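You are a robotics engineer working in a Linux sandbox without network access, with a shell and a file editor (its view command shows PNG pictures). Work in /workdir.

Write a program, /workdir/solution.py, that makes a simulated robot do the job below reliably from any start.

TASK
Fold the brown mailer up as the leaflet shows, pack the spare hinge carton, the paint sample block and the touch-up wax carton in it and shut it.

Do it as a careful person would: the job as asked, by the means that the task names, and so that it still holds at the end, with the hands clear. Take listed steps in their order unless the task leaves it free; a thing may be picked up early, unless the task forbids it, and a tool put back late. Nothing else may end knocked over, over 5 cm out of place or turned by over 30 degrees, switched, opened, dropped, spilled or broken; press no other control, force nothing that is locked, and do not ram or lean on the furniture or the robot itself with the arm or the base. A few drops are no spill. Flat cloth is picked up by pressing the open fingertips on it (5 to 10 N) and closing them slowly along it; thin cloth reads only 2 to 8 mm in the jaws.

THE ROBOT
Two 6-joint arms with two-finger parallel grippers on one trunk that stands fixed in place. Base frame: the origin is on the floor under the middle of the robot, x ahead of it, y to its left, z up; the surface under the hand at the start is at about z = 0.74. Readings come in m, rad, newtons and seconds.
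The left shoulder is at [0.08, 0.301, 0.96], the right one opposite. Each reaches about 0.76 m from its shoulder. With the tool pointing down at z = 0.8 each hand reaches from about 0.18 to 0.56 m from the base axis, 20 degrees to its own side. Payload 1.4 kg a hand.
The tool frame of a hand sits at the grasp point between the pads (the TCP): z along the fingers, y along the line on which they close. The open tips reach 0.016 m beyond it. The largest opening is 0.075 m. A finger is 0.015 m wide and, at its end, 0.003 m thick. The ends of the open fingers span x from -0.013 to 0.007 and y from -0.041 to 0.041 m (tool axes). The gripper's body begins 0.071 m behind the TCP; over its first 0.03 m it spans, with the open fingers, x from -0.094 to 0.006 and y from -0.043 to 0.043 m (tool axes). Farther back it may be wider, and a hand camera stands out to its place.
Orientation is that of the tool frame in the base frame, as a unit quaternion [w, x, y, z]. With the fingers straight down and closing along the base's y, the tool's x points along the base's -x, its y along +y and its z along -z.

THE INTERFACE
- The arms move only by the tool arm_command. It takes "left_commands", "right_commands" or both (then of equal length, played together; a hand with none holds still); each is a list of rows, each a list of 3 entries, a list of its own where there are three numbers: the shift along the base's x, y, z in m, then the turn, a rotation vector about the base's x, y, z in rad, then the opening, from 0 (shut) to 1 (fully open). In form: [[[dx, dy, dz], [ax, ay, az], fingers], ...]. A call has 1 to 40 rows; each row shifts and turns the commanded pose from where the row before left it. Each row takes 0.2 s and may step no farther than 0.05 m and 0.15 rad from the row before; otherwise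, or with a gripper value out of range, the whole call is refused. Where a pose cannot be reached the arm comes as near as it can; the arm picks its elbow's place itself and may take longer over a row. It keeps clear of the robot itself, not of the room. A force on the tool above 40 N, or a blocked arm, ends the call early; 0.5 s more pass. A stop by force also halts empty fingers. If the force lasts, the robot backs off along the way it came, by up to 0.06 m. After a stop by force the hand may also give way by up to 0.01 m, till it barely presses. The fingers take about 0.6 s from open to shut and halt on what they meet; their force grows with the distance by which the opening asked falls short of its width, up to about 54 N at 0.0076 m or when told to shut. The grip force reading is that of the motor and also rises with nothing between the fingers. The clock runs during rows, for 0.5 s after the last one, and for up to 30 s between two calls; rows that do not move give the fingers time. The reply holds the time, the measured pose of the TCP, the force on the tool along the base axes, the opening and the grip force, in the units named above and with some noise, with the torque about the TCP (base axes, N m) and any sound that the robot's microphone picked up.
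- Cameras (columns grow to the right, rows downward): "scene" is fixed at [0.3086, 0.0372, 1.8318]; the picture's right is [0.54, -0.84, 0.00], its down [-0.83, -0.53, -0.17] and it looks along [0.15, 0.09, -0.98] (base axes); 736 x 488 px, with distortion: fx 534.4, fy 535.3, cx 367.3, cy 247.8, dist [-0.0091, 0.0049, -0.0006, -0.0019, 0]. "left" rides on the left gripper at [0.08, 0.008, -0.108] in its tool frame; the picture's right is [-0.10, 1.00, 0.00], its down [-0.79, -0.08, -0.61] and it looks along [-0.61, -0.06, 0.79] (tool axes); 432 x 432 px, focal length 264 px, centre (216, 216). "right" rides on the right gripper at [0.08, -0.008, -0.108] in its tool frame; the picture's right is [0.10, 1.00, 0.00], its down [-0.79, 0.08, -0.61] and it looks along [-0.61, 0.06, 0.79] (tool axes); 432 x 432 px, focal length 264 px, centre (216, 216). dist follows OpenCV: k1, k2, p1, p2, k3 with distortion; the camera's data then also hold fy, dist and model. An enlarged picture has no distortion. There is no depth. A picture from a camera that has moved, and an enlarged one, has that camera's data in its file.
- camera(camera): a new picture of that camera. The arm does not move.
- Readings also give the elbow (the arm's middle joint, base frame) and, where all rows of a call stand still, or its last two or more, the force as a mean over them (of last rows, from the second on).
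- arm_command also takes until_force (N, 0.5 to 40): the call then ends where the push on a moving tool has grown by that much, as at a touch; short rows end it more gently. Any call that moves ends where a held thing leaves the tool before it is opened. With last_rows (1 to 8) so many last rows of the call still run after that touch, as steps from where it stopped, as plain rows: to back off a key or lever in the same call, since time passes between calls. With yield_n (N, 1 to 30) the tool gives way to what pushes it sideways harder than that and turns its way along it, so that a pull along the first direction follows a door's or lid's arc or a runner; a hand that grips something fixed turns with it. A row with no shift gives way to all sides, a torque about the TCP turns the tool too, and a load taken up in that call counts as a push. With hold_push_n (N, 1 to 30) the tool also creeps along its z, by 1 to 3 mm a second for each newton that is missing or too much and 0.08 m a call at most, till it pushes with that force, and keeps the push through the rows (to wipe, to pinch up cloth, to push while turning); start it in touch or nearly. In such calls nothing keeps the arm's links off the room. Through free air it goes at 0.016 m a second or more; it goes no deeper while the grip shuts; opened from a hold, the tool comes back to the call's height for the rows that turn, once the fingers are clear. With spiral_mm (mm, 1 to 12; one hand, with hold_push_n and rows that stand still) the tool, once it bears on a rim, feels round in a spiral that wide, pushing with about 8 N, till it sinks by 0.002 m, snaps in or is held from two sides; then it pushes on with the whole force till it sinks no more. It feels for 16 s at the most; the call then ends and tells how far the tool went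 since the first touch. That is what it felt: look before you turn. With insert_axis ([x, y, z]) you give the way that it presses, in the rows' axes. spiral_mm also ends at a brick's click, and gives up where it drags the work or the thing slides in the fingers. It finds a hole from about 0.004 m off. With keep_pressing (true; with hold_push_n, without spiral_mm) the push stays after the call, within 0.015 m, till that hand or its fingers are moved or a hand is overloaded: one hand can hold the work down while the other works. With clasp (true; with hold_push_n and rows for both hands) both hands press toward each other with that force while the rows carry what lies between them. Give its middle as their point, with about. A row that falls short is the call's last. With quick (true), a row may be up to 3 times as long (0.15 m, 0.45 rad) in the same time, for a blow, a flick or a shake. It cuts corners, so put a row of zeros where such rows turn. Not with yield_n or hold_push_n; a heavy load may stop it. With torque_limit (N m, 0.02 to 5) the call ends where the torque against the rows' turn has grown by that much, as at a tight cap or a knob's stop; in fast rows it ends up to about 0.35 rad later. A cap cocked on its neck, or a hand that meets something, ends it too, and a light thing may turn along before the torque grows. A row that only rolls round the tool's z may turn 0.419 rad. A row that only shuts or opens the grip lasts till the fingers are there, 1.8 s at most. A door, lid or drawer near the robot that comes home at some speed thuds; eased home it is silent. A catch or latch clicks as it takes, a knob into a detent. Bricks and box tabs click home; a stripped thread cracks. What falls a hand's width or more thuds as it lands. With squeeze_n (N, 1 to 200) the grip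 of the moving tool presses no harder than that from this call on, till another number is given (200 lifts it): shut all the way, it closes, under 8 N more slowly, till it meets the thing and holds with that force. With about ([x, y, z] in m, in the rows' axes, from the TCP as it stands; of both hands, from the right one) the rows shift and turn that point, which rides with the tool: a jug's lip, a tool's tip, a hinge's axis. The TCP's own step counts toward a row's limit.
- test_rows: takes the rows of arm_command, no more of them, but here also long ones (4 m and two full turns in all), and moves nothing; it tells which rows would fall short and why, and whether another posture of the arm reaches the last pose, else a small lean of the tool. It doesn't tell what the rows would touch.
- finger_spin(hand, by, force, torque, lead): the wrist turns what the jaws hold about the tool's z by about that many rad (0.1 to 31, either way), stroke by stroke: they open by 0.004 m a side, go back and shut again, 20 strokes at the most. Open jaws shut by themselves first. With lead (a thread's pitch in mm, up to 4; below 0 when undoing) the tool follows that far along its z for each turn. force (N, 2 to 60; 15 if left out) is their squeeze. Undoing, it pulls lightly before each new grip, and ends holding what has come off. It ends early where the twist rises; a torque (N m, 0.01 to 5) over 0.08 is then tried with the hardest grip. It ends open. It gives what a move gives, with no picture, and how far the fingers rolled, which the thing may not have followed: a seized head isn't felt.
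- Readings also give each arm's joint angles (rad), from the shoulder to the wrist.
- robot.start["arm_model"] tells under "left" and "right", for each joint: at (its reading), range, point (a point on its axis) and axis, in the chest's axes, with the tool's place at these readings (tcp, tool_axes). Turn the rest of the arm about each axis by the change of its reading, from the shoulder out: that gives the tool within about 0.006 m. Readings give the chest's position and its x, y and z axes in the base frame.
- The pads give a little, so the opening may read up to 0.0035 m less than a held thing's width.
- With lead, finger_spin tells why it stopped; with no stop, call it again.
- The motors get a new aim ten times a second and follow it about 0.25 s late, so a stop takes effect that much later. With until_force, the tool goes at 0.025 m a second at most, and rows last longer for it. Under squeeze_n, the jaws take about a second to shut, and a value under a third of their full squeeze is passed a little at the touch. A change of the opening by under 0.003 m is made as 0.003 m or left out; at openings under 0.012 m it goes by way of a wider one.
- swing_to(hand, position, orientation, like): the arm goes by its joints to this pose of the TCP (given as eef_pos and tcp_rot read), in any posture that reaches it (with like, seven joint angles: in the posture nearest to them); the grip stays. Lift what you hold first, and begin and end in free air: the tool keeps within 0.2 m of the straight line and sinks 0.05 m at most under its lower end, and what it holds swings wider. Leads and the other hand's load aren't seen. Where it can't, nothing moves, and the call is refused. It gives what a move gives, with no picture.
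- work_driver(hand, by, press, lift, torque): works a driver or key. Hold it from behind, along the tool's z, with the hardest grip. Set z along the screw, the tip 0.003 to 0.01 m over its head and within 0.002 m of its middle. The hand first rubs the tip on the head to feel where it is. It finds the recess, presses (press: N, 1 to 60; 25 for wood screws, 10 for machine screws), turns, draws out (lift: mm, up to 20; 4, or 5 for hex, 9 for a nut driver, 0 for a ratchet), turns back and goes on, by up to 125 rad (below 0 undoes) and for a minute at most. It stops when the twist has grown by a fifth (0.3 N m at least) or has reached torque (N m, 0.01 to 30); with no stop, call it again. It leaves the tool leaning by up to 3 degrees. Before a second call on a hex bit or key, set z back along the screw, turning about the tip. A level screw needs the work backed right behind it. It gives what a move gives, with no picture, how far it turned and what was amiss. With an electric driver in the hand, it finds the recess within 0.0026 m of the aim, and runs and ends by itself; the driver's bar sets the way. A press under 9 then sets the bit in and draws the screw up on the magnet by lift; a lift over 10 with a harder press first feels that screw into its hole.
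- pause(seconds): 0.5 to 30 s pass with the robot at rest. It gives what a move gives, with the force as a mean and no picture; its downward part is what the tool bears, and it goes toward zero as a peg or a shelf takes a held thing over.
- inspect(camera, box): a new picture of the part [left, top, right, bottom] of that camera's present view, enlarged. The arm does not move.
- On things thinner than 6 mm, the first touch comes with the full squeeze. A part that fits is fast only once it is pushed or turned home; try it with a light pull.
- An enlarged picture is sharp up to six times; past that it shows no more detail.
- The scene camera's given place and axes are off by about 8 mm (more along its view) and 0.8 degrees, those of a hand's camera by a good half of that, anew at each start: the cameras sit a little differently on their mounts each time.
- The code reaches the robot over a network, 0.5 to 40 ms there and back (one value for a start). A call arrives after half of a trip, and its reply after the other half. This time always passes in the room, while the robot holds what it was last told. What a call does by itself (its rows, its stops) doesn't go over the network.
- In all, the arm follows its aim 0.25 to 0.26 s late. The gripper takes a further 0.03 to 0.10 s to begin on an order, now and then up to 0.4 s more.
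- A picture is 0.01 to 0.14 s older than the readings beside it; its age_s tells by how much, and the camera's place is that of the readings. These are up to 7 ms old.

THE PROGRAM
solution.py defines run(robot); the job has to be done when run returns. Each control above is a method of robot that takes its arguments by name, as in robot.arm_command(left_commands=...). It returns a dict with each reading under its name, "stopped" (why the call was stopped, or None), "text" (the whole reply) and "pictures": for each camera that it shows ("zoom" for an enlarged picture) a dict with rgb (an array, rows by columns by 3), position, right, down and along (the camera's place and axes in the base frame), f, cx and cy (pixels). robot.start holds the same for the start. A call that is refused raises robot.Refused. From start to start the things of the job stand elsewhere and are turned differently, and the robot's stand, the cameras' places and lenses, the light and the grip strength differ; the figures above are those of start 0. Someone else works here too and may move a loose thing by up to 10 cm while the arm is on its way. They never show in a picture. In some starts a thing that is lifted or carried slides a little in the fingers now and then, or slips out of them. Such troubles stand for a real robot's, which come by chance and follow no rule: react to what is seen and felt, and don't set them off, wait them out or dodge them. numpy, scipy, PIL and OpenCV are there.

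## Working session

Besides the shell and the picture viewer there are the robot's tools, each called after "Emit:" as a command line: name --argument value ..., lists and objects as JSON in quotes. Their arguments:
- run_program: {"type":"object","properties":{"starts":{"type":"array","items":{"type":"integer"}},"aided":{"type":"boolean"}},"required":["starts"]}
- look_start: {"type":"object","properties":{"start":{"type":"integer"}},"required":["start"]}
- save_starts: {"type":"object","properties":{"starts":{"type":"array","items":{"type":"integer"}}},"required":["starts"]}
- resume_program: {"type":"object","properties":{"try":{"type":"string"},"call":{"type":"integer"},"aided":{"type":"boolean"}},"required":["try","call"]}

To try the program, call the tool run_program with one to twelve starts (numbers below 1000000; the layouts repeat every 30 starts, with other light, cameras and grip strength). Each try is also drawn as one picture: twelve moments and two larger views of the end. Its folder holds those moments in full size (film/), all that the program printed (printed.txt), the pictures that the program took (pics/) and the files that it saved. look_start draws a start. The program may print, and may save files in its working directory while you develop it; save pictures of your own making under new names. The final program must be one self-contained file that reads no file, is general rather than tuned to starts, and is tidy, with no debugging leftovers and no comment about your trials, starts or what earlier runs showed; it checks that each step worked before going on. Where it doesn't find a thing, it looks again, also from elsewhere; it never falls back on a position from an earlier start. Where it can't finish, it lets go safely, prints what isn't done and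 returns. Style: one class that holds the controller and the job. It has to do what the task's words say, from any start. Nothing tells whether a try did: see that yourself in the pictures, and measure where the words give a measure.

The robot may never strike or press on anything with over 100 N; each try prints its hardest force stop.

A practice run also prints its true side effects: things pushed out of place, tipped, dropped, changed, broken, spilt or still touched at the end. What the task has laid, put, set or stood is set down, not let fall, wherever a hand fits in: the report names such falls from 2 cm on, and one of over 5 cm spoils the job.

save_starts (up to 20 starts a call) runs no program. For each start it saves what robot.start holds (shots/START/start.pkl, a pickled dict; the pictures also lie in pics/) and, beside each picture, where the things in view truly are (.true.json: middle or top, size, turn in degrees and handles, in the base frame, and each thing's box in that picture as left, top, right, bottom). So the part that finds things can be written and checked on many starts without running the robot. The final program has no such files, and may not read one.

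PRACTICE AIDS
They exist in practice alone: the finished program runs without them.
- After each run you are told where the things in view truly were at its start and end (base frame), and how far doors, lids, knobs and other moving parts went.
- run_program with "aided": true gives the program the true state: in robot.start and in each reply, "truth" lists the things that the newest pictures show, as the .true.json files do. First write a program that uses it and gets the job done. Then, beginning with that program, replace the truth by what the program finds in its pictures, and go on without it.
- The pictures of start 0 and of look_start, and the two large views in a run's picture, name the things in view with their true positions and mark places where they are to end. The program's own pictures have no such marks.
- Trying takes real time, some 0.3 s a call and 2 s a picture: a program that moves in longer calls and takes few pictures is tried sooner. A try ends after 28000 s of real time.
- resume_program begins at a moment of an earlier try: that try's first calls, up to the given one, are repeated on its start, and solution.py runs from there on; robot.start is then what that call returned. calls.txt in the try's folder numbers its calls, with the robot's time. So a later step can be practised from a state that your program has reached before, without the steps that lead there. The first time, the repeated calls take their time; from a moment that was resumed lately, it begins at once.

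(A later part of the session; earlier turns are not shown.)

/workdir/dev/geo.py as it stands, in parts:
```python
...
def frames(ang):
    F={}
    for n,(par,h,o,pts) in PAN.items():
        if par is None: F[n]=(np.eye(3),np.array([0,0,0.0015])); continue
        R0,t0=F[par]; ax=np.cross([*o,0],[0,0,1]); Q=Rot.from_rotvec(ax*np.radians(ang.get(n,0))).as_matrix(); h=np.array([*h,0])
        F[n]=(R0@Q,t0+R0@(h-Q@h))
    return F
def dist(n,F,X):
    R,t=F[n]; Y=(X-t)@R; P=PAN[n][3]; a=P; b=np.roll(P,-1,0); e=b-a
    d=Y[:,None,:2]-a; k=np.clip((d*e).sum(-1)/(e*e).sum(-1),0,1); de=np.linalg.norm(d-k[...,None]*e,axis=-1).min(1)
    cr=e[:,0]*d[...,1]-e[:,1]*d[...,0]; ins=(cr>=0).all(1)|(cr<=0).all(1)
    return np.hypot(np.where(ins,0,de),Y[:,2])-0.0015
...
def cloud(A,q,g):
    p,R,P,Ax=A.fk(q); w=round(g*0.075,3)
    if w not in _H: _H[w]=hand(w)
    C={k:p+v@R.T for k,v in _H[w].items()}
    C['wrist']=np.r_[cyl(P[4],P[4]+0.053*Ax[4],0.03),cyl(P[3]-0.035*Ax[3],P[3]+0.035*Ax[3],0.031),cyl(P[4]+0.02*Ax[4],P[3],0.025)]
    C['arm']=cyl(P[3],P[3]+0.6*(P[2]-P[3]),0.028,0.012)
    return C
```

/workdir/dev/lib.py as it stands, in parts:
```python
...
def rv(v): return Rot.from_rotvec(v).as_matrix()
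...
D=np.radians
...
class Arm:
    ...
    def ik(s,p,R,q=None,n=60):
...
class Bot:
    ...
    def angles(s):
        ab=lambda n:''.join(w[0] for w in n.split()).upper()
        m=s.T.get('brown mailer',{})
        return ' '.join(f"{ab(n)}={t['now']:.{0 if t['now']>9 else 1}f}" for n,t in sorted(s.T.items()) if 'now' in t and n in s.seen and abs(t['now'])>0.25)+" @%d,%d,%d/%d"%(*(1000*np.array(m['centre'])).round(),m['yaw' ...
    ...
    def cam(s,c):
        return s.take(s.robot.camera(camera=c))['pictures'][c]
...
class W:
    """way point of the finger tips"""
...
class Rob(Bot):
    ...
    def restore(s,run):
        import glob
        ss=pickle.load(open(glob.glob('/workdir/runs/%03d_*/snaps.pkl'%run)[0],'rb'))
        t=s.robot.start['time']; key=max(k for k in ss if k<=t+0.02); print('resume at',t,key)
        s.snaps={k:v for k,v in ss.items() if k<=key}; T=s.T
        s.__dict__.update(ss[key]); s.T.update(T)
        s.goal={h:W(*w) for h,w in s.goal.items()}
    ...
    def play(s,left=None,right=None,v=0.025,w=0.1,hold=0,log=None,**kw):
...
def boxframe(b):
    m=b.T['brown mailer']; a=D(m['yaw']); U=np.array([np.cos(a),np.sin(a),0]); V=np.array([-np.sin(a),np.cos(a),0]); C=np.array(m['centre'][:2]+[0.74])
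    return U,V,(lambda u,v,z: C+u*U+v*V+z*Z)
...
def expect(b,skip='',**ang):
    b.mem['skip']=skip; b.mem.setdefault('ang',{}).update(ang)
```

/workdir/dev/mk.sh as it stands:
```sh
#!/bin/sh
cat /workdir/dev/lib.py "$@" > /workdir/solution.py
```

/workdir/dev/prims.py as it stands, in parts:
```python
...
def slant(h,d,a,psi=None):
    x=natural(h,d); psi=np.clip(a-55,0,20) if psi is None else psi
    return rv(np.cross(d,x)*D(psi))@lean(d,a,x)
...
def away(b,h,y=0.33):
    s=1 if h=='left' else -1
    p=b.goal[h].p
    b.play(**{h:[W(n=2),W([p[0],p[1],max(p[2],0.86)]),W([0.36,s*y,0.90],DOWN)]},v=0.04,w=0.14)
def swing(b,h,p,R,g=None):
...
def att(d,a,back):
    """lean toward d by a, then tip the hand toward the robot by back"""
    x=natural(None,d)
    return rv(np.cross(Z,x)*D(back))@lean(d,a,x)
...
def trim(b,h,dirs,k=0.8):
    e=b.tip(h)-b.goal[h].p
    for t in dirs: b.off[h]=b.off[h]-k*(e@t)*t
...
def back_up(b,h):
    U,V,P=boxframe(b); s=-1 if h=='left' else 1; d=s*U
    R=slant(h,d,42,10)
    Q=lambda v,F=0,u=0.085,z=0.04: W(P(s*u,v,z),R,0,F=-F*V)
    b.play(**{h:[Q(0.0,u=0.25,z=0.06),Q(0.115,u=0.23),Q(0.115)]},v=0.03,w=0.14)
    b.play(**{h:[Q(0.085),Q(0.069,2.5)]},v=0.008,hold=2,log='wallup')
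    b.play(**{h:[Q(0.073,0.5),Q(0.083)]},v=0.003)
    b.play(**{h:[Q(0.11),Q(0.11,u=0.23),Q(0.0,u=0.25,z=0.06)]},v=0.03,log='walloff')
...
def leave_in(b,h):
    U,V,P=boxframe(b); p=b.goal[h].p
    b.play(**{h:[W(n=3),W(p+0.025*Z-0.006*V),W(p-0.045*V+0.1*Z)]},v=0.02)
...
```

Emit:
resume_program --try "075_start16" --call 44 --aided true

```text
start 16: the program ran to its end; ended at 358 s after 84 calls; force stops 0; side effects: spares is still touched; spares right side is still touched; spares right inner is still touched; picture: runs/076_start16/film.png
truly, at the start (base frame, m): brown mailer middle [0.429, -0.071, 0.741], turned 0.0 degrees; spare hinge carton middle [0.408, 0.501, 0.75], turned -63.0 degrees; brown mailer inside top [0.429, -0.067, 0.743], turned 0.0 degrees; paint sample block middle [0.252, 0.528, 0.748], turned -93.0 degrees; touch-up wax carton middle [0.399, -0.301, 0.749], turned 15.0 degrees; brown mailer left wall top middle [0.257, -0.071, 0.741], turned to 0.0 degrees (shut 90.0, open 0.0); brown mailer left outer wall middle [0.293, -0.071, 0.741], turned to 0.0 degrees (shut 90.0, open 0.0); brown mailer left inner wall middle [0.222, -0.071, 0.741], turned to 0.0 degrees (shut 90.0, open 0.0); brown mailer left back ear middle [0.301, 0.021, 0.741], turned to 0.0 degrees (shut 90.0, open 0.0); brown mailer left front ear middle [0.302, -0.164, 0.741], turned to -0.0 degrees (shut 90.0, open 0.0); brown mailer back wall middle [0.429, 0.023, 0.741], turned to -0.0 degrees (shut 90.0, open 0.0); brown mailer left lid wing middle [0.312, 0.116, 0.741], turned to 0.0 degrees (shut 90.0, open 0.0); brown mailer front wall middle [0.429, -0.165, 0.741], turned to 0.0 degrees (shut 90.0, open 0.0); brown mailer lid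 middle [0.429, 0.115, 0.741], turned to -0.0 degrees (shut 90.0, open 0.0); brown mailer right outer wall middle [0.565, -0.071, 0.741], turned to 0.0 degrees (shut 90.0, open 0.0); brown mailer right back ear middle [0.556, 0.022, 0.741], turned to 0.0 degrees (shut 90.0, open 0.0)
truly, at the end (base frame, m): brown mailer middle [0.433, 0.008, 0.741], turned -86.0 degrees; spare hinge carton middle [0.408, 0.501, 0.75], turned -63.0 degrees; brown mailer inside top [0.437, 0.008, 0.743], turned -86.0 degrees; paint sample block middle [0.252, 0.528, 0.748], turned -93.0 degrees; touch-up wax carton middle [0.326, -0.439, 0.749], turned 10.0 degrees; brown mailer right wall top middle [0.44, -0.094, 0.81], turned to 14.8 degrees (shut 90.0, open 0.0); brown mailer right front ear middle [0.401, -0.095, 0.777], turned to 90.0 degrees (shut 90.0, open 0.0); brown mailer right outer wall middle [0.44, -0.095, 0.774], turned to 90.4 degrees (shut 90.0, open 0.0); brown mailer right inner wall middle [0.439, -0.077, 0.841], turned to 15.5 degrees (shut 90.0, open 0.0); brown mailer left front ear middle [0.387, 0.108, 0.777], turned to 83.4 degrees (shut 90.0, open 0.0); brown mailer front wall middle [0.367, 0.003, 0.773], turned to 81.1 degrees (shut 90.0, open 0.0); brown mailer left back ear middle [0.469, 0.118, 0.778], turned to 72.4 degrees (shut 90.0, open 0.0); brown mailer back wall middle [0.502, 0.012, 0.773], turned to 76.3 degrees (shut 90.0, open 0.0); brown mailer left outer wall middle [0.424, 0.143, 0.742], turned to 0.0 degrees (shut 90.0, open 0.0); brown mailer right lid wing middle [0.523, -0.103, 0.865], turned to 1.0 degrees (shut 90.0, open 0.0); brown mailer left wall top middle [0.422, 0.179, 0.742], turned to 0.0 degrees (shut 90.0, open 0.0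)
truly, parts that move: brown mailer left wall top turns from 90 (shut) to 0 (open) degrees: 0 at the start, 0 to 0 on the way, 0 at the end; brown mailer left outer wall turns from 90 (shut) to 0 (open) degrees: 0 at the start, 0 to 1.2 on the way, 0 at the end; brown mailer left inner wall turns from 90 (shut) to 0 (open) degrees: 0 at the start, 0 to 0 on the way, -0 at the end; brown mailer left back ear turns from 90 (shut) to 0 (open) degrees: 0 at the start, -27.8 to 123.2 on the way, 72.4 at the end; brown mailer left front ear turns from 90 (shut) to 0 (open) degrees: -0 at the start, -27.8 to 154.3 on the way, 83.4 at the end; brown mailer back wall turns from 90 (shut) to 0 (open) degrees: -0 at the start, -0 to 148 on the way, 76.3 at the end; brown mailer left lid wing turns from 90 (shut) to 0 (open) degrees: 0 at the start, 0 to 0.8 on the way, 0.6 at the end; brown mailer front wall turns from 90 (shut) to 0 (open) degrees: 0 at the start, 0 to 148.4 on the way, 81.1 at the end
 LOW=0.3 RBE=72 RFE=78 @427,-2,741/-90
ear140[247.1] l: e[-10  -2  -1] F[-2  2  2] BW=81 FW=76 LBE=-12.5 LFE=145 LOW=0.3 L=9 RBE=72 RFE=78 @427,-2,741/-90
earoff[260.6] l: e[ 1  0 -1] F[ 0 -1 -2] BW=81 FW=76 LBE=-12.5 LFE=84 LOW=0.3 RBE=72 RFE=78 @427,-1,741/-90
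ear90[268.2] l: e[-8 -4 -4] F[ 5  2 -2] BW=82 FW=76 LBE=87 LFE=84 LOW=0.3 RBE=72 RFE=78 @427,-1,741/-90
ear120[269.7] l: e[-1 -1 -4] F[ 4  2 -2] BW=82 FW=76 LBE=108 LFE=84 LOW=0.3 RBE=72 RFE=78 @427,-1,741/-90
ear140[271.0] l: e[ 2  9 -8] F[-1  4  1] BW=79 FW=76 LBE=120 LFE=84 LOW=0.3 RBE=72 RFE=78 @427,-1,741/-90
ear140[272.0] l: e[ 4 11 -7] F[ 4  4 -2] BW=78 FW=76 LBE=123 LFE=84 LLW=0.8 RBE=72 RFE=78 @429,-2,741/-91
earoff[285.4] l: e[-1  1 -1] F[ 0 -1 -1] BW=79 FW=76 LBE=73 LFE=84 LLW=0.8 RBE=72 RFE=78 @429,-2,741/-92
pinch[301.3] l: e[1 1 0] F[-1  1  3] w2.7 BW=78 FW=84 LBE=72 LFE=83 LLW=0.6 L=9 RBE=72 RFE=77 @422,-1,742/-89
up[303.3] l: e[ 0  0 -3] F[ 0  0 -2] w2.7 BW=78 FW=72 LBE=72 LFE=83 LLW=0.6 L=9 RBE=72 RFE=77 @430,-4,756/-89 t13
under[308.3] r: e[-5  0 -9] F[ 3 -3 -4] BW=78 FW=73 LBE=72 LFE=83 RBE=72 RFE=77 ROW=1.4 @429,4,757/-88 t13
down[311.2] l: e[ 2  0 -2] F[ 1  1 -2] BW=78 FW=76 LBE=72 LFE=83 LOW=0.8 L=9 RBE=72 RFE=77 RIW=0.8 ROW=2.7 RWT=1.0 @429,6,748/-88 t5
hold[317.5] l: e[-9  3 -2] F[-4  2 19] BW=78 FW=76 LBE=72 LFE=83 LOW=0.6 L=9 RFE=77 RIW=2.6 ROW=6.0 RWT=3.0 @430,7,741/-88
wall90[321.9] r: e[-4  5  1] F[ 4 -2 -1] BW=75 FW=76 LBE=72 LFE=83 LOW=0.6 RBE=87 RFE=87 RIW=7.2 RLW=0.9 ROW=81 RWT=8.0 @430,7,741/-88
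back[325.0] r: e[-1  2  1] F[-3  2  2] BW=75 FW=76 LBE=72 LFE=83 LOW=0.6 RBE=72 RFE=78 RIW=1.5 ROW=39 RWT=1.5 @430,7,741/-88
wallup[331.0] r: e[-13  -2   2] F[-8 -2  3] BW=75 FW=92 LBE=72 LFE=83 L=9 RBE=72 RFE=76 ROW=0.4 RWT=1.1 @433,8,741/-86
walloff[334.1] r: e[6 2 0] F[-1  0 -1] BW=75 FW=89 LBE=72 LFE=83 LLW=0.6 L=9 RBE=72 RFE=76 @433,8,741/-86
wallup[340.2] r: e[ 0  3 -6] F[ 8  1 -2] BW=89 FW=89 LBE=72 LFE=83 RBE=72 RFE=76 RIW=1.2 RLW=1.0 ROW=12 RWT=1.1 @433,8,741/-86
walloff[344.5] r: e[-6  3 -4] F[ 2 -2 -1] BW=89 FW=89 LBE=72 LFE=83 LLW=0.6 L=7.9 RIW=1.2 ROW=12 RWT=1.1 @433,8,741/-86
wall90 [350.9] O=59.4 T=2.1 I=1.7 FW=81.2 BW=76.3 FE=82.5 BE=79.7 t 0 [ 3 -1 -1] w49.8 [-4  1 -6]
over [353.4] O=76.5 T=2.1 I=1.8 FW=81.1 BW=76.3 FE=86.6 BE=85.5 t 0 [ 4 -2  4] w49.6 [-8 -5 -4]
down [356.3] O=90.4 T=11.5 I=10.9 FW=81.1 BW=76.3 FE=90.0 BE=90.7 t 0 [-4 -3  5] w41.1 [-8 12  1]
down2 [358.5] O=90.4 T=14.8 I=15.5 FW=81.1 BW=76.3 FE=90.0 BE=90.9 t 0 [-5 -4 13] w38.1 [-8 12 14]
```

```bash
cd /workdir
cat >> dev/prims.py <<'EOF'
def support(R,t): return max((R@[x,y,0])@t for x in(-0.007,0.006) for y in(-0.003,0.003))
def ear(b,h,sv,z=0.022,rad=0.04,dwell=3):
    U,V,P=boxframe(b); s=-1 if h=='left' else 1; d=s*U; n=-sv*V
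    name='LR'[s>0]+'FB'[sv>0]+'E'
    def Q(a,T,gap=0):
        c,k=np.cos(D(a)),np.sin(D(a)); r=c*d+k*n; t=c*n-k*d
        H=P(s*0.100,sv*np.interp(a,[90,170],[0.0635,0.068]),z)
        R=att(d,np.interp(a,[70,140],[40,18]),np.interp(a,[20,140],[0,50])) if sv>0 else slant(h,d,40,10+np.clip(a,0,140)*10/140)
        return W(H+rad*r-(0.0015+gap+support(R,t))*t,R,0,F=T*t-0.4*T*Z)
    w=Q(-12,0,0.02); expect(b,name)
    b.play(**{h:[W(w.p+0.06*d+0.07*Z,w.R,0),W(w.p+0.05*d),w]},v=0.03,w=0.14)
    b.play(**{h:[Q(a,2.5*min(1,(a+12)/25)) for a in range(-12,100,14)]},v=0.01,hold=1,log='ear90')
    trim(b,h,[U,V],0.6)
    b.play(**{h:[Q(a,2.5) for a in (100,115,130,145,158)]+[Q(170,3.5)]+[W(F=Q(170,3.5).F,n=dwell)]+[Q(150,1.8),Q(130,1.2),Q(110,0.6),Q(90,0),Q(80,0,0.008)]},v=0.008,hold=1,log='earback')
    b.off[h]=np.zeros(3); p=b.goal[h].p
    b.play(**{h:[W(p+0.04*d+0.01*Z),W(p+0.06*d+0.08*Z-0.03*V)]},v=0.03); expect(b,'',**{name:90})
def hold_in(b,h,u=-0.045,v=0.005,f=15):
    U,V,P=boxframe(b); s=1 if h=='left' else -1
    R=att(-s*U,18,30); p=P(s*u,v,0.003)
    swing(b,h,p-0.045*V+0.1*Z,R,0)
    b.play(**{h:[W(p+0.025*Z-0.006*V),W(p,n=3),W(F=-f*Z,n=3)]},v=0.02,log='hold')
EOF
grep -n "hold\[\|free\[" runs/076_start16/printed.txt | cut -c1-140; sed -n 56,66p runs/076_start16/calls.txt | cut -c1-50
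```

```text
6:free[149.8] r: e[2 2 0] F[ 0 -1 -1] BW=82 FW=87 LFE=-12.6 L=9 RBE=-12.6 TF=0.9 @427,-35,741/-59
9:free[167.9] r: e[ 0  1 -2] F[ 0  0 -2] BW=81 FW=88 LFE=-12.6 L=9 RBE=-12.5 TF=0.9 @418,-4,741/-93
10:hold[176.8] l: e[-6  4 -2] F[-4  3 19] BW=81 FW=88 LBE=-12.6 LFE=-12.6 LOW=0.5 L=9 RFE=-12.7 @419,-4,741/-93
21:hold[236.4] r: e[-7  3  6] F[-4 -3 22] BW=81 FW=80 LBE=-12.5 LOW=0.3 L=9 RBE=72 RFE=78 RLW=1.0 @426,-2,741/-90
36:hold[317.5] l: e[-9  3 -2] F[-4  2 19] BW=78 FW=76 LBE=72 LFE=83 LOW=0.6 L=9 RFE=77 RIW=2.6 ROW=6.0 RWT=3.0 @430,7,741/-88
56 157.1 s arm_command
57 162.2 s arm_command
58 165.5 s arm_command
59 167.9 s arm_command
60 171.5 s arm_command
61 171.5 s camera
62 174.1 s arm_command
63 176.8 s arm_command
64 179.6 s arm_command
65 183.5 s arm_command
66 185.0 s arm_command
```

```bash
cd /workdir; cat > dev/j3.py <<'EOF'
def main(robot):
    b=Rob(robot); b.restore(76); U,V,P=boxframe(b); L,R='left','right'
    hold_in(b,L); ear(b,R,1); ear(b,R,-1); b.cam(R); print(b.angles())
    leave_in(b,L); away(b,L)
    hold_in(b,R); ear(b,L,1); ear(b,L,-1); b.cam(L); print(b.angles())
    back_up(b,L); b.cam(L); print(b.angles())
EOF
sh dev/mk.sh dev/prims.py dev/j3.py; python3 dev/dry.py 16 171.5 2>&1 | cut -c1-300
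```

```text
27
lines;
IK~ hold l.fing/B=5@8 of 11
IK~ ear90 r.body/RLW=0@11 r.plate/RLW=0@12 of 14
IK~ earback r.plate/RLW=1@25 r.body/RLW=0@24 r.tip/BW=4@12 r.cam/FW=6@12 r.cam/RFE=5@12 of 25
IK~ earback r.fing/FW=0@10 r.tip/FW=0@12 of 25
IK~ leave_in:468 l.fing/B=5@1 of 10
IK~ hold r.body/RFE=1@8 r.fing/B=5@8 r.fing/RFE=4@8 of 11
IK~ ear90 l.body/LLW=0@11 l.plate/LLW=0@12 of 14
IK~ earback l.plate/LLW=1@25 l.body/LLW=0@24 l.tip/BW=4@12 l.cam/FW=6@12 l.cam/LFE=5@12 of 25
IK~ earback l.fing/FW=0@10 l.tip/FW=0@12 of 25
IK~ wallup l.fing/LLW=0@4 l.body/LLW=0@4 l.fing/BW=0@5 l.fing/L=1@5 l.fing/LBE=0@5 l.tip/BW=0@5 l.tip/LBE=3@6 l.motor/LLW=6@6 of 6
IK~ back_up:453 l.tip/BW=0@2 l.tip/LBE=4@1 l.fing/BW=0@3 l.fing/L=0@5 l.fing/LBE=0@1 l.fing/LLW=0@5 l.body/LLW=0@1 of 6
| last: ['walloff[249.', ' @418,-4,741']
```

```bash
cd /workdir; cat > dev/opt.py <<'EOF'
"""helpers for offline attitude search"""
import sys,pickle,numpy as np
sys.path.insert(0,'/workdir/dev')
import geo
exec(open('/workdir/dev/lib.py').read()); exec(open('/workdir/dev/prims.py').read())
ARM={h:Arm(pickle.load(open('/workdir/shots/0/start.pkl','rb'))['arm_model'][h]) for h in('left','right')}
def frameP(c,yaw):
    a=D(yaw); U=np.array([np.cos(a),np.sin(a),0]); V=np.array([-np.sin(a),np.cos(a),0]); C=np.array([*c,0.74])
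    return U,V,(lambda u,v,z: C+u*U+v*V+z*Z)
def clear(h,p,R,g,ang,fr,skip=(),tipskip=(),q0=None,full=False):
    U,V,P=fr; A=ARM[h]
    q,e=A.ik(p-TIP*R[:,2],R,q0,n=40)
    if e>0.002: return -1,'ik',q
    mg=np.minimum(q-A.rng[:,0],A.rng[:,1]-q).min()
    c=p+R@[0.088,0,-0.136]
    if max(c[0]-0.195,c[2]-0.9)<0 or p[0]<0.23: return -1,'body',q
    if mg<0.1: return -1,'lim',q
    F=geo.frames(ang); B=np.stack([U,V,Z],1); best=(9,''); allv=[]
    for k,X in geo.cloud(A,q,g).items():
        Y=(X-P(0,0,0))@B
        if k!='tip': allv.append((Y[:,2].min(),k+'/table'))
        if k in('arm',): continue
        for pn in geo.PAN:
            if pn in skip or (k in('tip','fing') and pn in tipskip): continue
            R_,t_=F[pn]
            if np.abs((Y-t_)@R_[:,2]).min()>0.03: continue
            allv.append((geo.dist(pn,F,Y).min(),k+'/'+pn))
    allv.sort()
    return (allv[0][0],allv[0][1],q) if not full else allv[:5]
EOF
cat > /tmp/o1.py <<'EOF'
exec(open('/workdir/dev/opt.py').read())
fr=frameP((0.42,0),-90); U,V,P=fr; d=U; n=-V; h='right'
for a in(0,45,75,90,110,130,150,168):
    c,k=np.cos(D(a)),np.sin(D(a)); r=c*d+k*n; t=c*n-k*d
    H=P(0.1,0.0635,0.022); out=[]
    for la in(0,10,20,30,40,50):
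        for back in(0,15,30,42,52):
            for tw in(-40,-20,0,20,40):
                R=att(d,la,back)@rv(Z*D(tw))
                p=H+0.042*r-(0.0015+support(R,t))*t
                cl,w,q=clear(h,p,R,0,dict(FW=85,BW=86,L=9,RFE=-12,RBE=a),fr,tipskip=('RBE','BW') if a>140 else ('RBE',),skip=('RBE',) if a>140 else ())
                if cl>0:
                    cl2=clear(h,p,R,0,dict(FW=85,BW=86,L=9,RFE=-12,RBE=a),fr,skip=('RBE',),tipskip=('BW',) if a>140 else ())
                    if cl>0.002: out.append((round(cl2[0]*1000),round(cl*1000),la,back,tw,cl2[1]))
    out.sort(reverse=True); print(a,out[:9])
EOF
time python3 /tmp/o1.py
```

```text
0 [(19, 19, 50, 0, 20, 'tip/ROW'), (19, 18, 40, 0, 20, 'tip/ROW'), (19, 14, 40, 0, 40, 'tip/ROW'), (19, 14, 30, 0, 40, 'tip/ROW'), (19, 14, 20, 0, 40, 'body/RLW'), (18, 14, 40, 15, 40, 'tip/ROW'), (17, 17, 50, 15, 20, 'tip/ROW'), (17, 17, 50, 0, 0, 'tip/ROW'), (17, 17, 30, 0, 20, 'body/RLW')]
45 [(17, 17, 50, 15, 20, 'tip/ROW'), (17, 17, 50, 0, 0, 'tip/ROW'), (17, 17, 40, 30, 40, 'tip/ROW'), (17, 17, 40, 15, 20, 'tip/ROW'), (16, 16, 50, 42, 40, 'tip/ROW'), (16, 16, 50, 30, 40, 'tip/ROW'), (16, 16, 40, 15, 40, 'tip/ROW'), (16, 16, 30, 30, 40, 'tip/ROW'), (15, 15, 50, 30, 20, 'tip/ROW')]
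75 [(17, 17, 40, 30, 40, 'tip/ROW'), (17, 16, 50, 15, 20, 'tip/ROW'), (16, 16, 50, 42, 40, 'tip/ROW'), (16, 16, 50, 30, 40, 'tip/ROW'), (16, 16, 40, 15, 40, 'tip/ROW'), (16, 16, 30, 30, 40, 'tip/ROW'), (15, 15, 50, 30, 20, 'tip/ROW'), (15, 15, 50, 15, 40, 'tip/ROW'), (15, 15, 50, 0, 20, 'tip/ROW')]
90 [(17, 16, 40, 30, 40, 'tip/ROW'), (16, 16, 50, 42, 40, 'tip/ROW'), (16, 16, 50, 30, 40, 'tip/ROW'), (15, 15, 50, 15, 40, 'tip/ROW'), (15, 15, 40, 42, 40, 'tip/ROW'), (15, 15, 30, 42, 40, 'tip/ROW'), (15, 14, 20, 42, 40, 'tip/ROW'), (15, 13, 10, 42, 40, 'tip/ROW'), (15, 4, 0, 42, 20, 'tip/ROW')]
110 [(16, 11, 50, 42, 40, 'tip/B'), (14, 12, 40, 52, 40, 'tip/B'), (14, 12, 30, 52, 40, 'tip/B'), (14, 10, 50, 30, 40, 'body/RLW'), (14, 7, 30, 52, 20, 'tip/B'), (14, 6, 20, 52, 20, 'tip/B'), (14, 5, 20, 42, 20, 'body/RLW'), (14, 3, 10, 42, 20, 'tip/B'), (14, 2, 20, 42, 0, 'body/RLW')]
130 [(14, 8, 30, 52, 40, 'tip/B'), (14, 7, 30, 52, 20, 'tip/B'), (14, 6, 20, 52, 20, 'tip/B'), (14, 3, 10, 52, 0, 'tip/B'), (11, 5, 20, 52, 0, 'cam/table'), (10, 5, 10, 52, 20, 'body/RFE'), (10, 3, 10, 42, 20, 'body/L'), (9, 8, 50, 52, 40, 'cam/RFE'), (9, 5, 0, 42, 40, 'body/RFE')]
150 [(14, 14, 20, 52, 20, 'tip/B'), (14, 14, 10, 52, 20, 'body/RFE'), (14, 14, 10, 52, 0, 'tip/B'), (14, 14, 0, 52, 0, 'tip/B'), (11, 11, 20, 52, 40, 'body/RFE'), (11, 11, 20, 52, 0, 'cam/table'), (10, 10, 0, 52, 20, 'body/RFE'), (10, 10, 0, 42, 0, 'body/RLW'), (7, 7, 30, 52, 40, 'body/RLW')]
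168 [(13, 13, 10, 52, 20, 'body/L'), (12, 12, 0, 52, 20, 'cam/FW'), (12, 12, 0, 52, 0, 'cam/FW'), (12, 12, 0, 52, -20, 'cam/FW'), (11, 11, 10, 52, 0, 'cam/FW'), (9, 9, 20, 52, 20, 'cam/FW'), (9, 9, 10, 52, 40, 'body/RFE'), (8, 8, 10, 52, -20, 'cam/FW'), (4, 4, 20, 52, 40, 'body/RLW')]
real	0m17.998s
user	0m17.482s
sys	0m0.043s
```

```bash
cd /workdir; cat > /tmp/o2.py <<'EOF'
exec(open('/workdir/dev/opt.py').read())
fr=frameP((0.42,0),-90); U,V,P=fr; d=U; n=-V; h='right'
for u,z in((0.085,0.03),(0.09,0.04)):
    out=[]
    for la in(30,40,50,60):
        for back in(-30,-20,-10,0):
            for tw in(-60,-40,-20,0,20,40,60):
                R=att(d,la,back)@rv(Z*D(tw))
                p=P(u,0.063,z)+support(R,-V)*V
                cl,w,q=clear(h,p,R,0,dict(FW=85,BW=89,L=9,RFE=90,RBE=90),fr,tipskip=('BW','RBE'))
                if cl>0.002:
                    cl2=clear(h,p,R,0,dict(FW=85,BW=89,L=9,RFE=90,RBE=90),fr,full=True,tipskip=('B','ROW'))
                    out.append((round(cl*1000),la,back,tw,w,[(k,round(x*1000)) for x,k in cl2 if k.startswith('fing')]))
    out.sort(reverse=True); print(u,z,*out[:7],sep='\n')
EOF
python3 /tmp/o2.py
```

```text
0.085
0.03
(13, 60, -20, -20, 'fing/RLW', [('fing/BW', 1), ('fing/RBE', 2), ('fing/RLW', 13)])
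(13, 50, -20, 0, 'fing/RLW', [('fing/BW', 1), ('fing/RBE', 2), ('fing/RLW', 13)])
(12, 50, -10, 20, 'fing/RLW', [('fing/BW', -1), ('fing/RBE', -1), ('fing/RLW', 12)])
(11, 60, -10, 0, 'fing/RLW', [('fing/BW', 0), ('fing/RBE', 1), ('fing/RLW', 11)])
(11, 50, 0, 40, 'fing/RLW', [('fing/RBE', -1), ('fing/BW', 0), ('fing/RLW', 11)])
(9, 60, 0, 20, 'body/table', [('fing/BW', -1), ('fing/RBE', -1)])
(9, 50, -20, -20, 'fing/RLW', [('fing/BW', 2), ('fing/RBE', 3), ('fing/RLW', 9)])
0.09
0.04
(12, 50, -20, 20, 'fing/RLW', [('fing/RBE', 1), ('fing/BW', 1), ('fing/RLW', 12)])
(11, 60, -20, 0, 'fing/RLW', [('fing/RBE', 2), ('fing/BW', 2), ('fing/RLW', 11)])
(10, 50, -10, 40, 'fing/RLW', [('fing/RBE', -1), ('fing/BW', -1), ('fing/RLW', 10)])
(10, 50, -20, 0, 'fing/RLW', [('fing/BW', 3), ('fing/RBE', 3), ('fing/RLW', 10)])
(9, 60, -20, -20, 'fing/RLW', [('fing/BW', 1), ('fing/RBE', 1), ('fing/RLW', 9)])
(9, 50, -10, 60, 'cam/RLW', [('fing/RBE', -1), ('fing/BW', -1)])
(9, 50, -10, 20, 'fing/RLW', [('fing/BW', 0), ('fing/RBE', 0), ('fing/RLW', 9)])
```

```bash
cd /workdir; cat >> dev/prims.py <<'EOF'
def ear(b,h,sv,z=0.022,rad=0.042,dwell=3):
    U,V,P=boxframe(b); s=-1 if h=='left' else 1; d=s*U; n=-sv*V
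    name='LR'[s>0]+'FB'[sv>0]+'E'; I=np.interp
    def Q(a,T,gap=0):
        c,k=np.cos(D(a)),np.sin(D(a)); r=c*d+k*n; t=c*n-k*d
        H=P(s*0.100,sv*I(a,[90,170],[0.0635,0.068]),z)
        R=att(d,I(a,[0,75,110,170],[45,40,38,10]),I(a,[0,45,90,120],[0,15,38,52]))@rv(Z*s*D(I(a,[0,60,110,140],[20,38,38,20]))) if sv>0 else slant(h,d,40,10+np.clip(a,0,140)*10/140)
        return W(H+rad*r-(0.0015+gap+support(R,t))*t,R,0,F=T*t-0.4*T*Z)
    w=Q(-12,0,0.02); expect(b,name)
    b.play(**{h:[W(w.p+0.06*d+0.07*Z,w.R,0),W(w.p+0.05*d),w]},v=0.03,w=0.14)
    b.play(**{h:[Q(a,2.5*min(1,(a+12)/25)) for a in range(-12,100,14)]},v=0.01,hold=1,log='ear90')
    trim(b,h,[U,V],0.6)
    b.play(**{h:[Q(a,2.5) for a in (100,115,130,145,158)]+[Q(170,3.5)]+[W(F=Q(170,3.5).F,n=dwell)]+[Q(150,1.8),Q(130,1.2),Q(110,0.6),Q(90,0),Q(80,0,0.008)]},v=0.008,hold=1,log='earback')
    b.off[h]=np.zeros(3); p=b.goal[h].p
    b.play(**{h:[W(p+0.04*d+0.01*Z),W(p+0.06*d+0.08*Z-0.03*V)]},v=0.03); expect(b,'',**{name:90})
def back_up(b,h):
    U,V,P=boxframe(b); s=-1 if h=='left' else 1; d=s*U
    R=att(d,50,-15)@rv(Z*s*D(12)); o=support(R,-V)
    Q=lambda v,F=0,u=0.085,z=0.032: W(P(s*u,v+o,z),R,0,F=-F*V)
    b.play(**{h:[Q(0.0,u=0.2,z=0.07),Q(0.105,u=0.19,z=0.04),Q(0.105)]},v=0.03,w=0.14)
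    b.play(**{h:[Q(0.08),Q(0.062,2.5)]},v=0.008,hold=2,log='wallup')
    b.play(**{h:[Q(0.066,0.5),Q(0.076)]},v=0.003)
    b.play(**{h:[Q(0.10),Q(0.10,u=0.19,z=0.04),Q(0.0,u=0.2,z=0.07)]},v=0.03,log='walloff')
EOF
sh dev/mk.sh dev/prims.py dev/j3.py; python3 dev/dry.py 16 171.5 2>&1 | cut -c1-300
```

```text
23
lines;
IK~ hold l.fing/B=5@8 of 11
IK~ earback r.tip/BW=5@13 of 30
IK~ earback r.fing/FW=0@10 r.tip/FW=0@12 of 25
IK~ leave_in:468 l.fing/B=5@1 of 10
IK~ hold r.body/RFE=1@8 r.fing/B=5@8 r.fing/RFE=4@8 of 11
IK~ earback l.tip/BW=5@13 of 30
IK~ earback l.fing/FW=0@10 l.tip/FW=0@12 of 25
IKtight None left -0.01 3
IK None left 0.053 [-0.0488  1.4685  0.4596  1.4608  0.7276  0.0904] [0.5133 0.1838 0.7875] [-0.2062 -0.7563 -0.6209]
halted
| last: ['IK None left', 'halted']
```

Emit:
resume_program --try "076_start16" --call 61 --aided true

```text
start 16: the program ran to its end; ended at 245 s after 24 calls; force stops 0; side effects: spares is still touched; picture: runs/077_start16/film.png
truly, at the start (base frame, m): brown mailer middle [0.429, -0.071, 0.741], turned 0.0 degrees; spare hinge carton middle [0.408, 0.501, 0.75], turned -63.0 degrees; brown mailer inside top [0.429, -0.067, 0.743], turned 0.0 degrees; paint sample block middle [0.252, 0.528, 0.748], turned -93.0 degrees; touch-up wax carton middle [0.399, -0.301, 0.749], turned 15.0 degrees; brown mailer left wall top middle [0.257, -0.071, 0.741], turned to 0.0 degrees (shut 90.0, open 0.0); brown mailer left outer wall middle [0.293, -0.071, 0.741], turned to 0.0 degrees (shut 90.0, open 0.0); brown mailer left inner wall middle [0.222, -0.071, 0.741], turned to 0.0 degrees (shut 90.0, open 0.0); brown mailer left back ear middle [0.301, 0.021, 0.741], turned to 0.0 degrees (shut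 90.0, open 0.0); brown mailer left front ear middle [0.302, -0.164, 0.741], turned to -0.0 degrees (shut 90.0, open 0.0); brown mailer back wall middle [0.429, 0.023, 0.741], turned to -0.0 degrees (shut 90.0, open 0.0); brown mailer left lid wing middle [0.312, 0.116, 0.741], turned to 0.0 degrees (shut 90.0, open 0.0); brown mailer front wall middle [0.429, -0.165, 0.741], turned to 0.0 degrees (shut 90.0, open 0.0); brown mailer lid middle [0.429, 0.115, 0.741], turned to -0.0 degrees (shut 90.0, open 0.0); brown mailer right outer wall middle [0.565, -0.071, 0.741], turned to 0.0 degrees (shut 90.0, open 0.0); brown mailer right back ear middle [0.556, 0.022, 0.741], turned to 0.0 degrees (shut 90.0, open 0.0)
truly, at the end (base frame, m): brown mailer middle [0.425, -0.002, 0.741], turned -93.0 degrees; spare hinge carton middle [0.408, 0.501, 0.75], turned -63.0 degrees; brown mailer inside top [0.429, -0.002, 0.743], turned -93.0 degrees; paint sample block middle [0.252, 0.528, 0.748], turned -93.0 degrees; brown mailer right front ear middle [0.374, -0.104, 0.78], turned to 80.8 degrees (shut 90.0, open 0.0); brown mailer right outer wall middle [0.419, -0.137, 0.742], turned to 0.0 degrees (shut 90.0, open 0.0); brown mailer front wall middle [0.353, 0.002, 0.772], turned to 71.3 degrees (shut 90.0, open 0.0); brown mailer right back ear middle [0.482, -0.13, 0.774], turned to 20.3 degrees (shut 90.0, open 0.0); brown mailer back wall middle [0.497, -0.005, 0.772], turned to 70.9 degrees (shut 90.0, open 0.0); brown mailer right wall top middle [0.417, -0.173, 0.742], turned to -0.0 degrees (shut 90.0, open 0.0); brown mailer left front ear middle [0.384, 0.1, 0.78], turned to 91.3 degrees (shut 90.0, open 0.0); brown mailer left inner wall middle [0.435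, 0.205, 0.742], turned to 0.0 degrees (shut 90.0, open 0.0); brown mailer left wall top middle [0.433, 0.17, 0.742], turned to -0.0 degrees (shut 90.0, open 0.0); brown mailer left outer wall middle [0.431, 0.134, 0.742], turned to 0.3 degrees (shut 90.0, open 0.0); brown mailer right inner wall middle [0.415, -0.209, 0.742], turned to -0.0 degrees (shut 90.0, open 0.0); brown mailer right lid wing middle [0.513, -0.122, 0.863], turned to -0.5 degrees (shut 90.0, open 0.0)
truly, parts that move: brown mailer left wall top turns from 90 (shut) to 0 (open) degrees: 0 at the start, 0 to 0 on the way, -0 at the end; brown mailer left outer wall turns from 90 (shut) to 0 (open) degrees: 0 at the start, 0 to 1.2 on the way, 0.3 at the end; brown mailer left inner wall turns from 90 (shut) to 0 (open) degrees: 0 at the start, 0 to 0 on the way, 0 at the end; brown mailer left back ear turns from 90 (shut) to 0 (open) degrees: 0 at the start, -12.7 to 18.1 on the way, 18.1 at the end; brown mailer left front ear turns from 90 (shut) to 0 (open) degrees: -0 at the start, -12.8 to 91.3 on the way, 91.3 at the end; brown mailer back wall turns from 90 (shut) to 0 (open) degrees: -0 at the start, -0 to 89.3 on the way, 70.9 at the end; brown mailer left lid wing turns from 90 (shut) to 0 (open) degrees: 0 at the start, 0 to 0 on the way, -0 at the end; brown mailer front wall turns from 90 (shut) to 0 (open) degrees: 0 at the start, 0 to 92.2 on the way, 71.3 at the end
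resume at 171.5 171.5
hold[177.3] l: e[-6  4 -3] F[-4  3 20] BW=81 FW=88 LBE=-12.6 LFE=-12.6 LOW=0.5 L=9 RFE=-12.7 @419,-4,741/-93
ear90[184.2] r: e[-13   7  -4] F[ 3  0 -3] BW=82 FW=88 LBE=-12.6 LFE=-12.6 LOW=0.5 RBE=20 RFE=-12.7 @419,-4,741/-93
earback[191.0] r: e[ 1  0 -1] F[-2  1 -1] BW=67 FW=88 LBE=-11.7 LFE=-12.6 LOW=0.4 RBE=20 RFE=-12.7 @421,-4,741/-93
ear90[198.6] r: e[-2  4  1] F[-2 -2  1] BW=67 FW=90 LBE=-11.7 LFE=-12.6 LOW=0.4 RBE=20 RFE=78 @421,-4,741/-93
earback[204.3] r: e[-2  0 -2] F[ 3  1 -2] BW=67 FW=71 LBE=-11.7 LFE=-12.6 LOW=0.4 RBE=20 RFE=91 @421,-4,741/-93
BW=67 FW=71 LBE=-11.7 LFE=-12.6 LOW=0.4 RFE=91 @421,-4,741/-93
hold[215.8] r: e[-5  3  6] F[-5 -5 26] BW=68 FW=72 LFE=-12.6 LOW=0.3 L=9 RBE=20 RFE=83 RLW=-0.5 @425,-2,741/-93
IKtight None left 0.03 3
ear90[222.9] l: e[-13  -6  -6] F[ 2  0 -2] BW=82 FW=72 LBE=18 LFE=-12.6 LOW=0.3 RBE=20 RFE=83 @425,-2,741/-93
earback[229.7] l: e[2 1 1] F[-4 -1  2] BW=71 FW=77 LBE=18 LFE=-12.6 LOW=0.3 RBE=20 RFE=82 @425,-2,741/-93
ear90[237.3] l: e[-4 -1 -3] F[-3  2  1] BW=71 FW=92 LBE=18 LFE=78 LOW=0.3 RBE=20 RFE=81 @425,-2,741/-93
earback[243.1] l: e[ 2  1 -1] F[ 0  0 -1] BW=71 FW=71 LBE=18 LFE=91 LOW=0.3 RBE=20 RFE=81 @425,-2,741/-93
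BW=71 FW=71 LFE=91 LOW=0.3 RBE=20 RFE=81 @425,-2,741/-93
IKtight None left -0.01 3
IK None left 0.053 [-0.0521  1.4789  0.4349  1.4402  0.728   0.0922] [0.5203 0.1858 0.7875] [-0.2062 -0.7563 -0.6209]
halted
```

```bash
cd /workdir; ls runs/077_start16/film runs/077_start16/pics | head -40; cat dev/mont.py
```

```text
runs/077_start16/film:
00_108s.png
01_114s.png
02_128s.png
03_136s.png
04_147s.png
05_166s.png
06_172s.png
07_195s.png
08_206s.png
09_219s.png
10_245s.png
11_245s.png

runs/077_start16/pics:
088_scene.json
088_scene.png
102_right.json
102_right.png
118_left.json
118_left.png
import sys,glob
from PIL import Image,ImageDraw
# mont.py run pattern [cols] [width] [first] [last]
run=sorted(glob.glob('/workdir/runs/%03d_*'%int(sys.argv[1].split('_')[0])+(sys.argv[1].split('_')[1] if '_' in sys.argv[1] else '')))[0]
pats=sys.argv[2].split(',')
fs=sorted(f for p in pats for f in glob.glob(f'{run}/pics/*{p}*.png') if not f.split('/')[-1].startswith('000'))
cols=int(sys.argv[3]) if len(sys.argv)>3 else 3
w=int(sys.argv[4]) if len(sys.argv)>4 else 480
if len(sys.argv)>5: fs=fs[int(sys.argv[5]):int(sys.argv[6]) if len(sys.argv)>6 else None]
ims=[Image.open(f).convert('RGB') for f in fs]
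ims=[im.crop(((im.width-im.height)//2,0,(im.width+im.height)//2,im.height)) if 'zoom' in f else im for im,f in zip(ims,fs)]
ims=[im.resize((w,w*im.height//im.width),Image.LANCZOS) for im in ims]
h=max(im.height for im in ims)
W=Image.new('RGB',(w*cols,h*((len(ims)+cols-1)//cols)))
for i,(im,f) in enumerate(zip(ims,fs)):
    im=im.point(lambda v:min(255,int(255*(v/200)**0.85)))
    ImageDraw.Draw(im).text((3,3),f.split('/')[-1][:-4],fill=(255,255,0)); W.paste(im,((i%cols)*w,(i//cols)*h))
W.save('/tmp/a.png'); print(len(fs),W.size)
```

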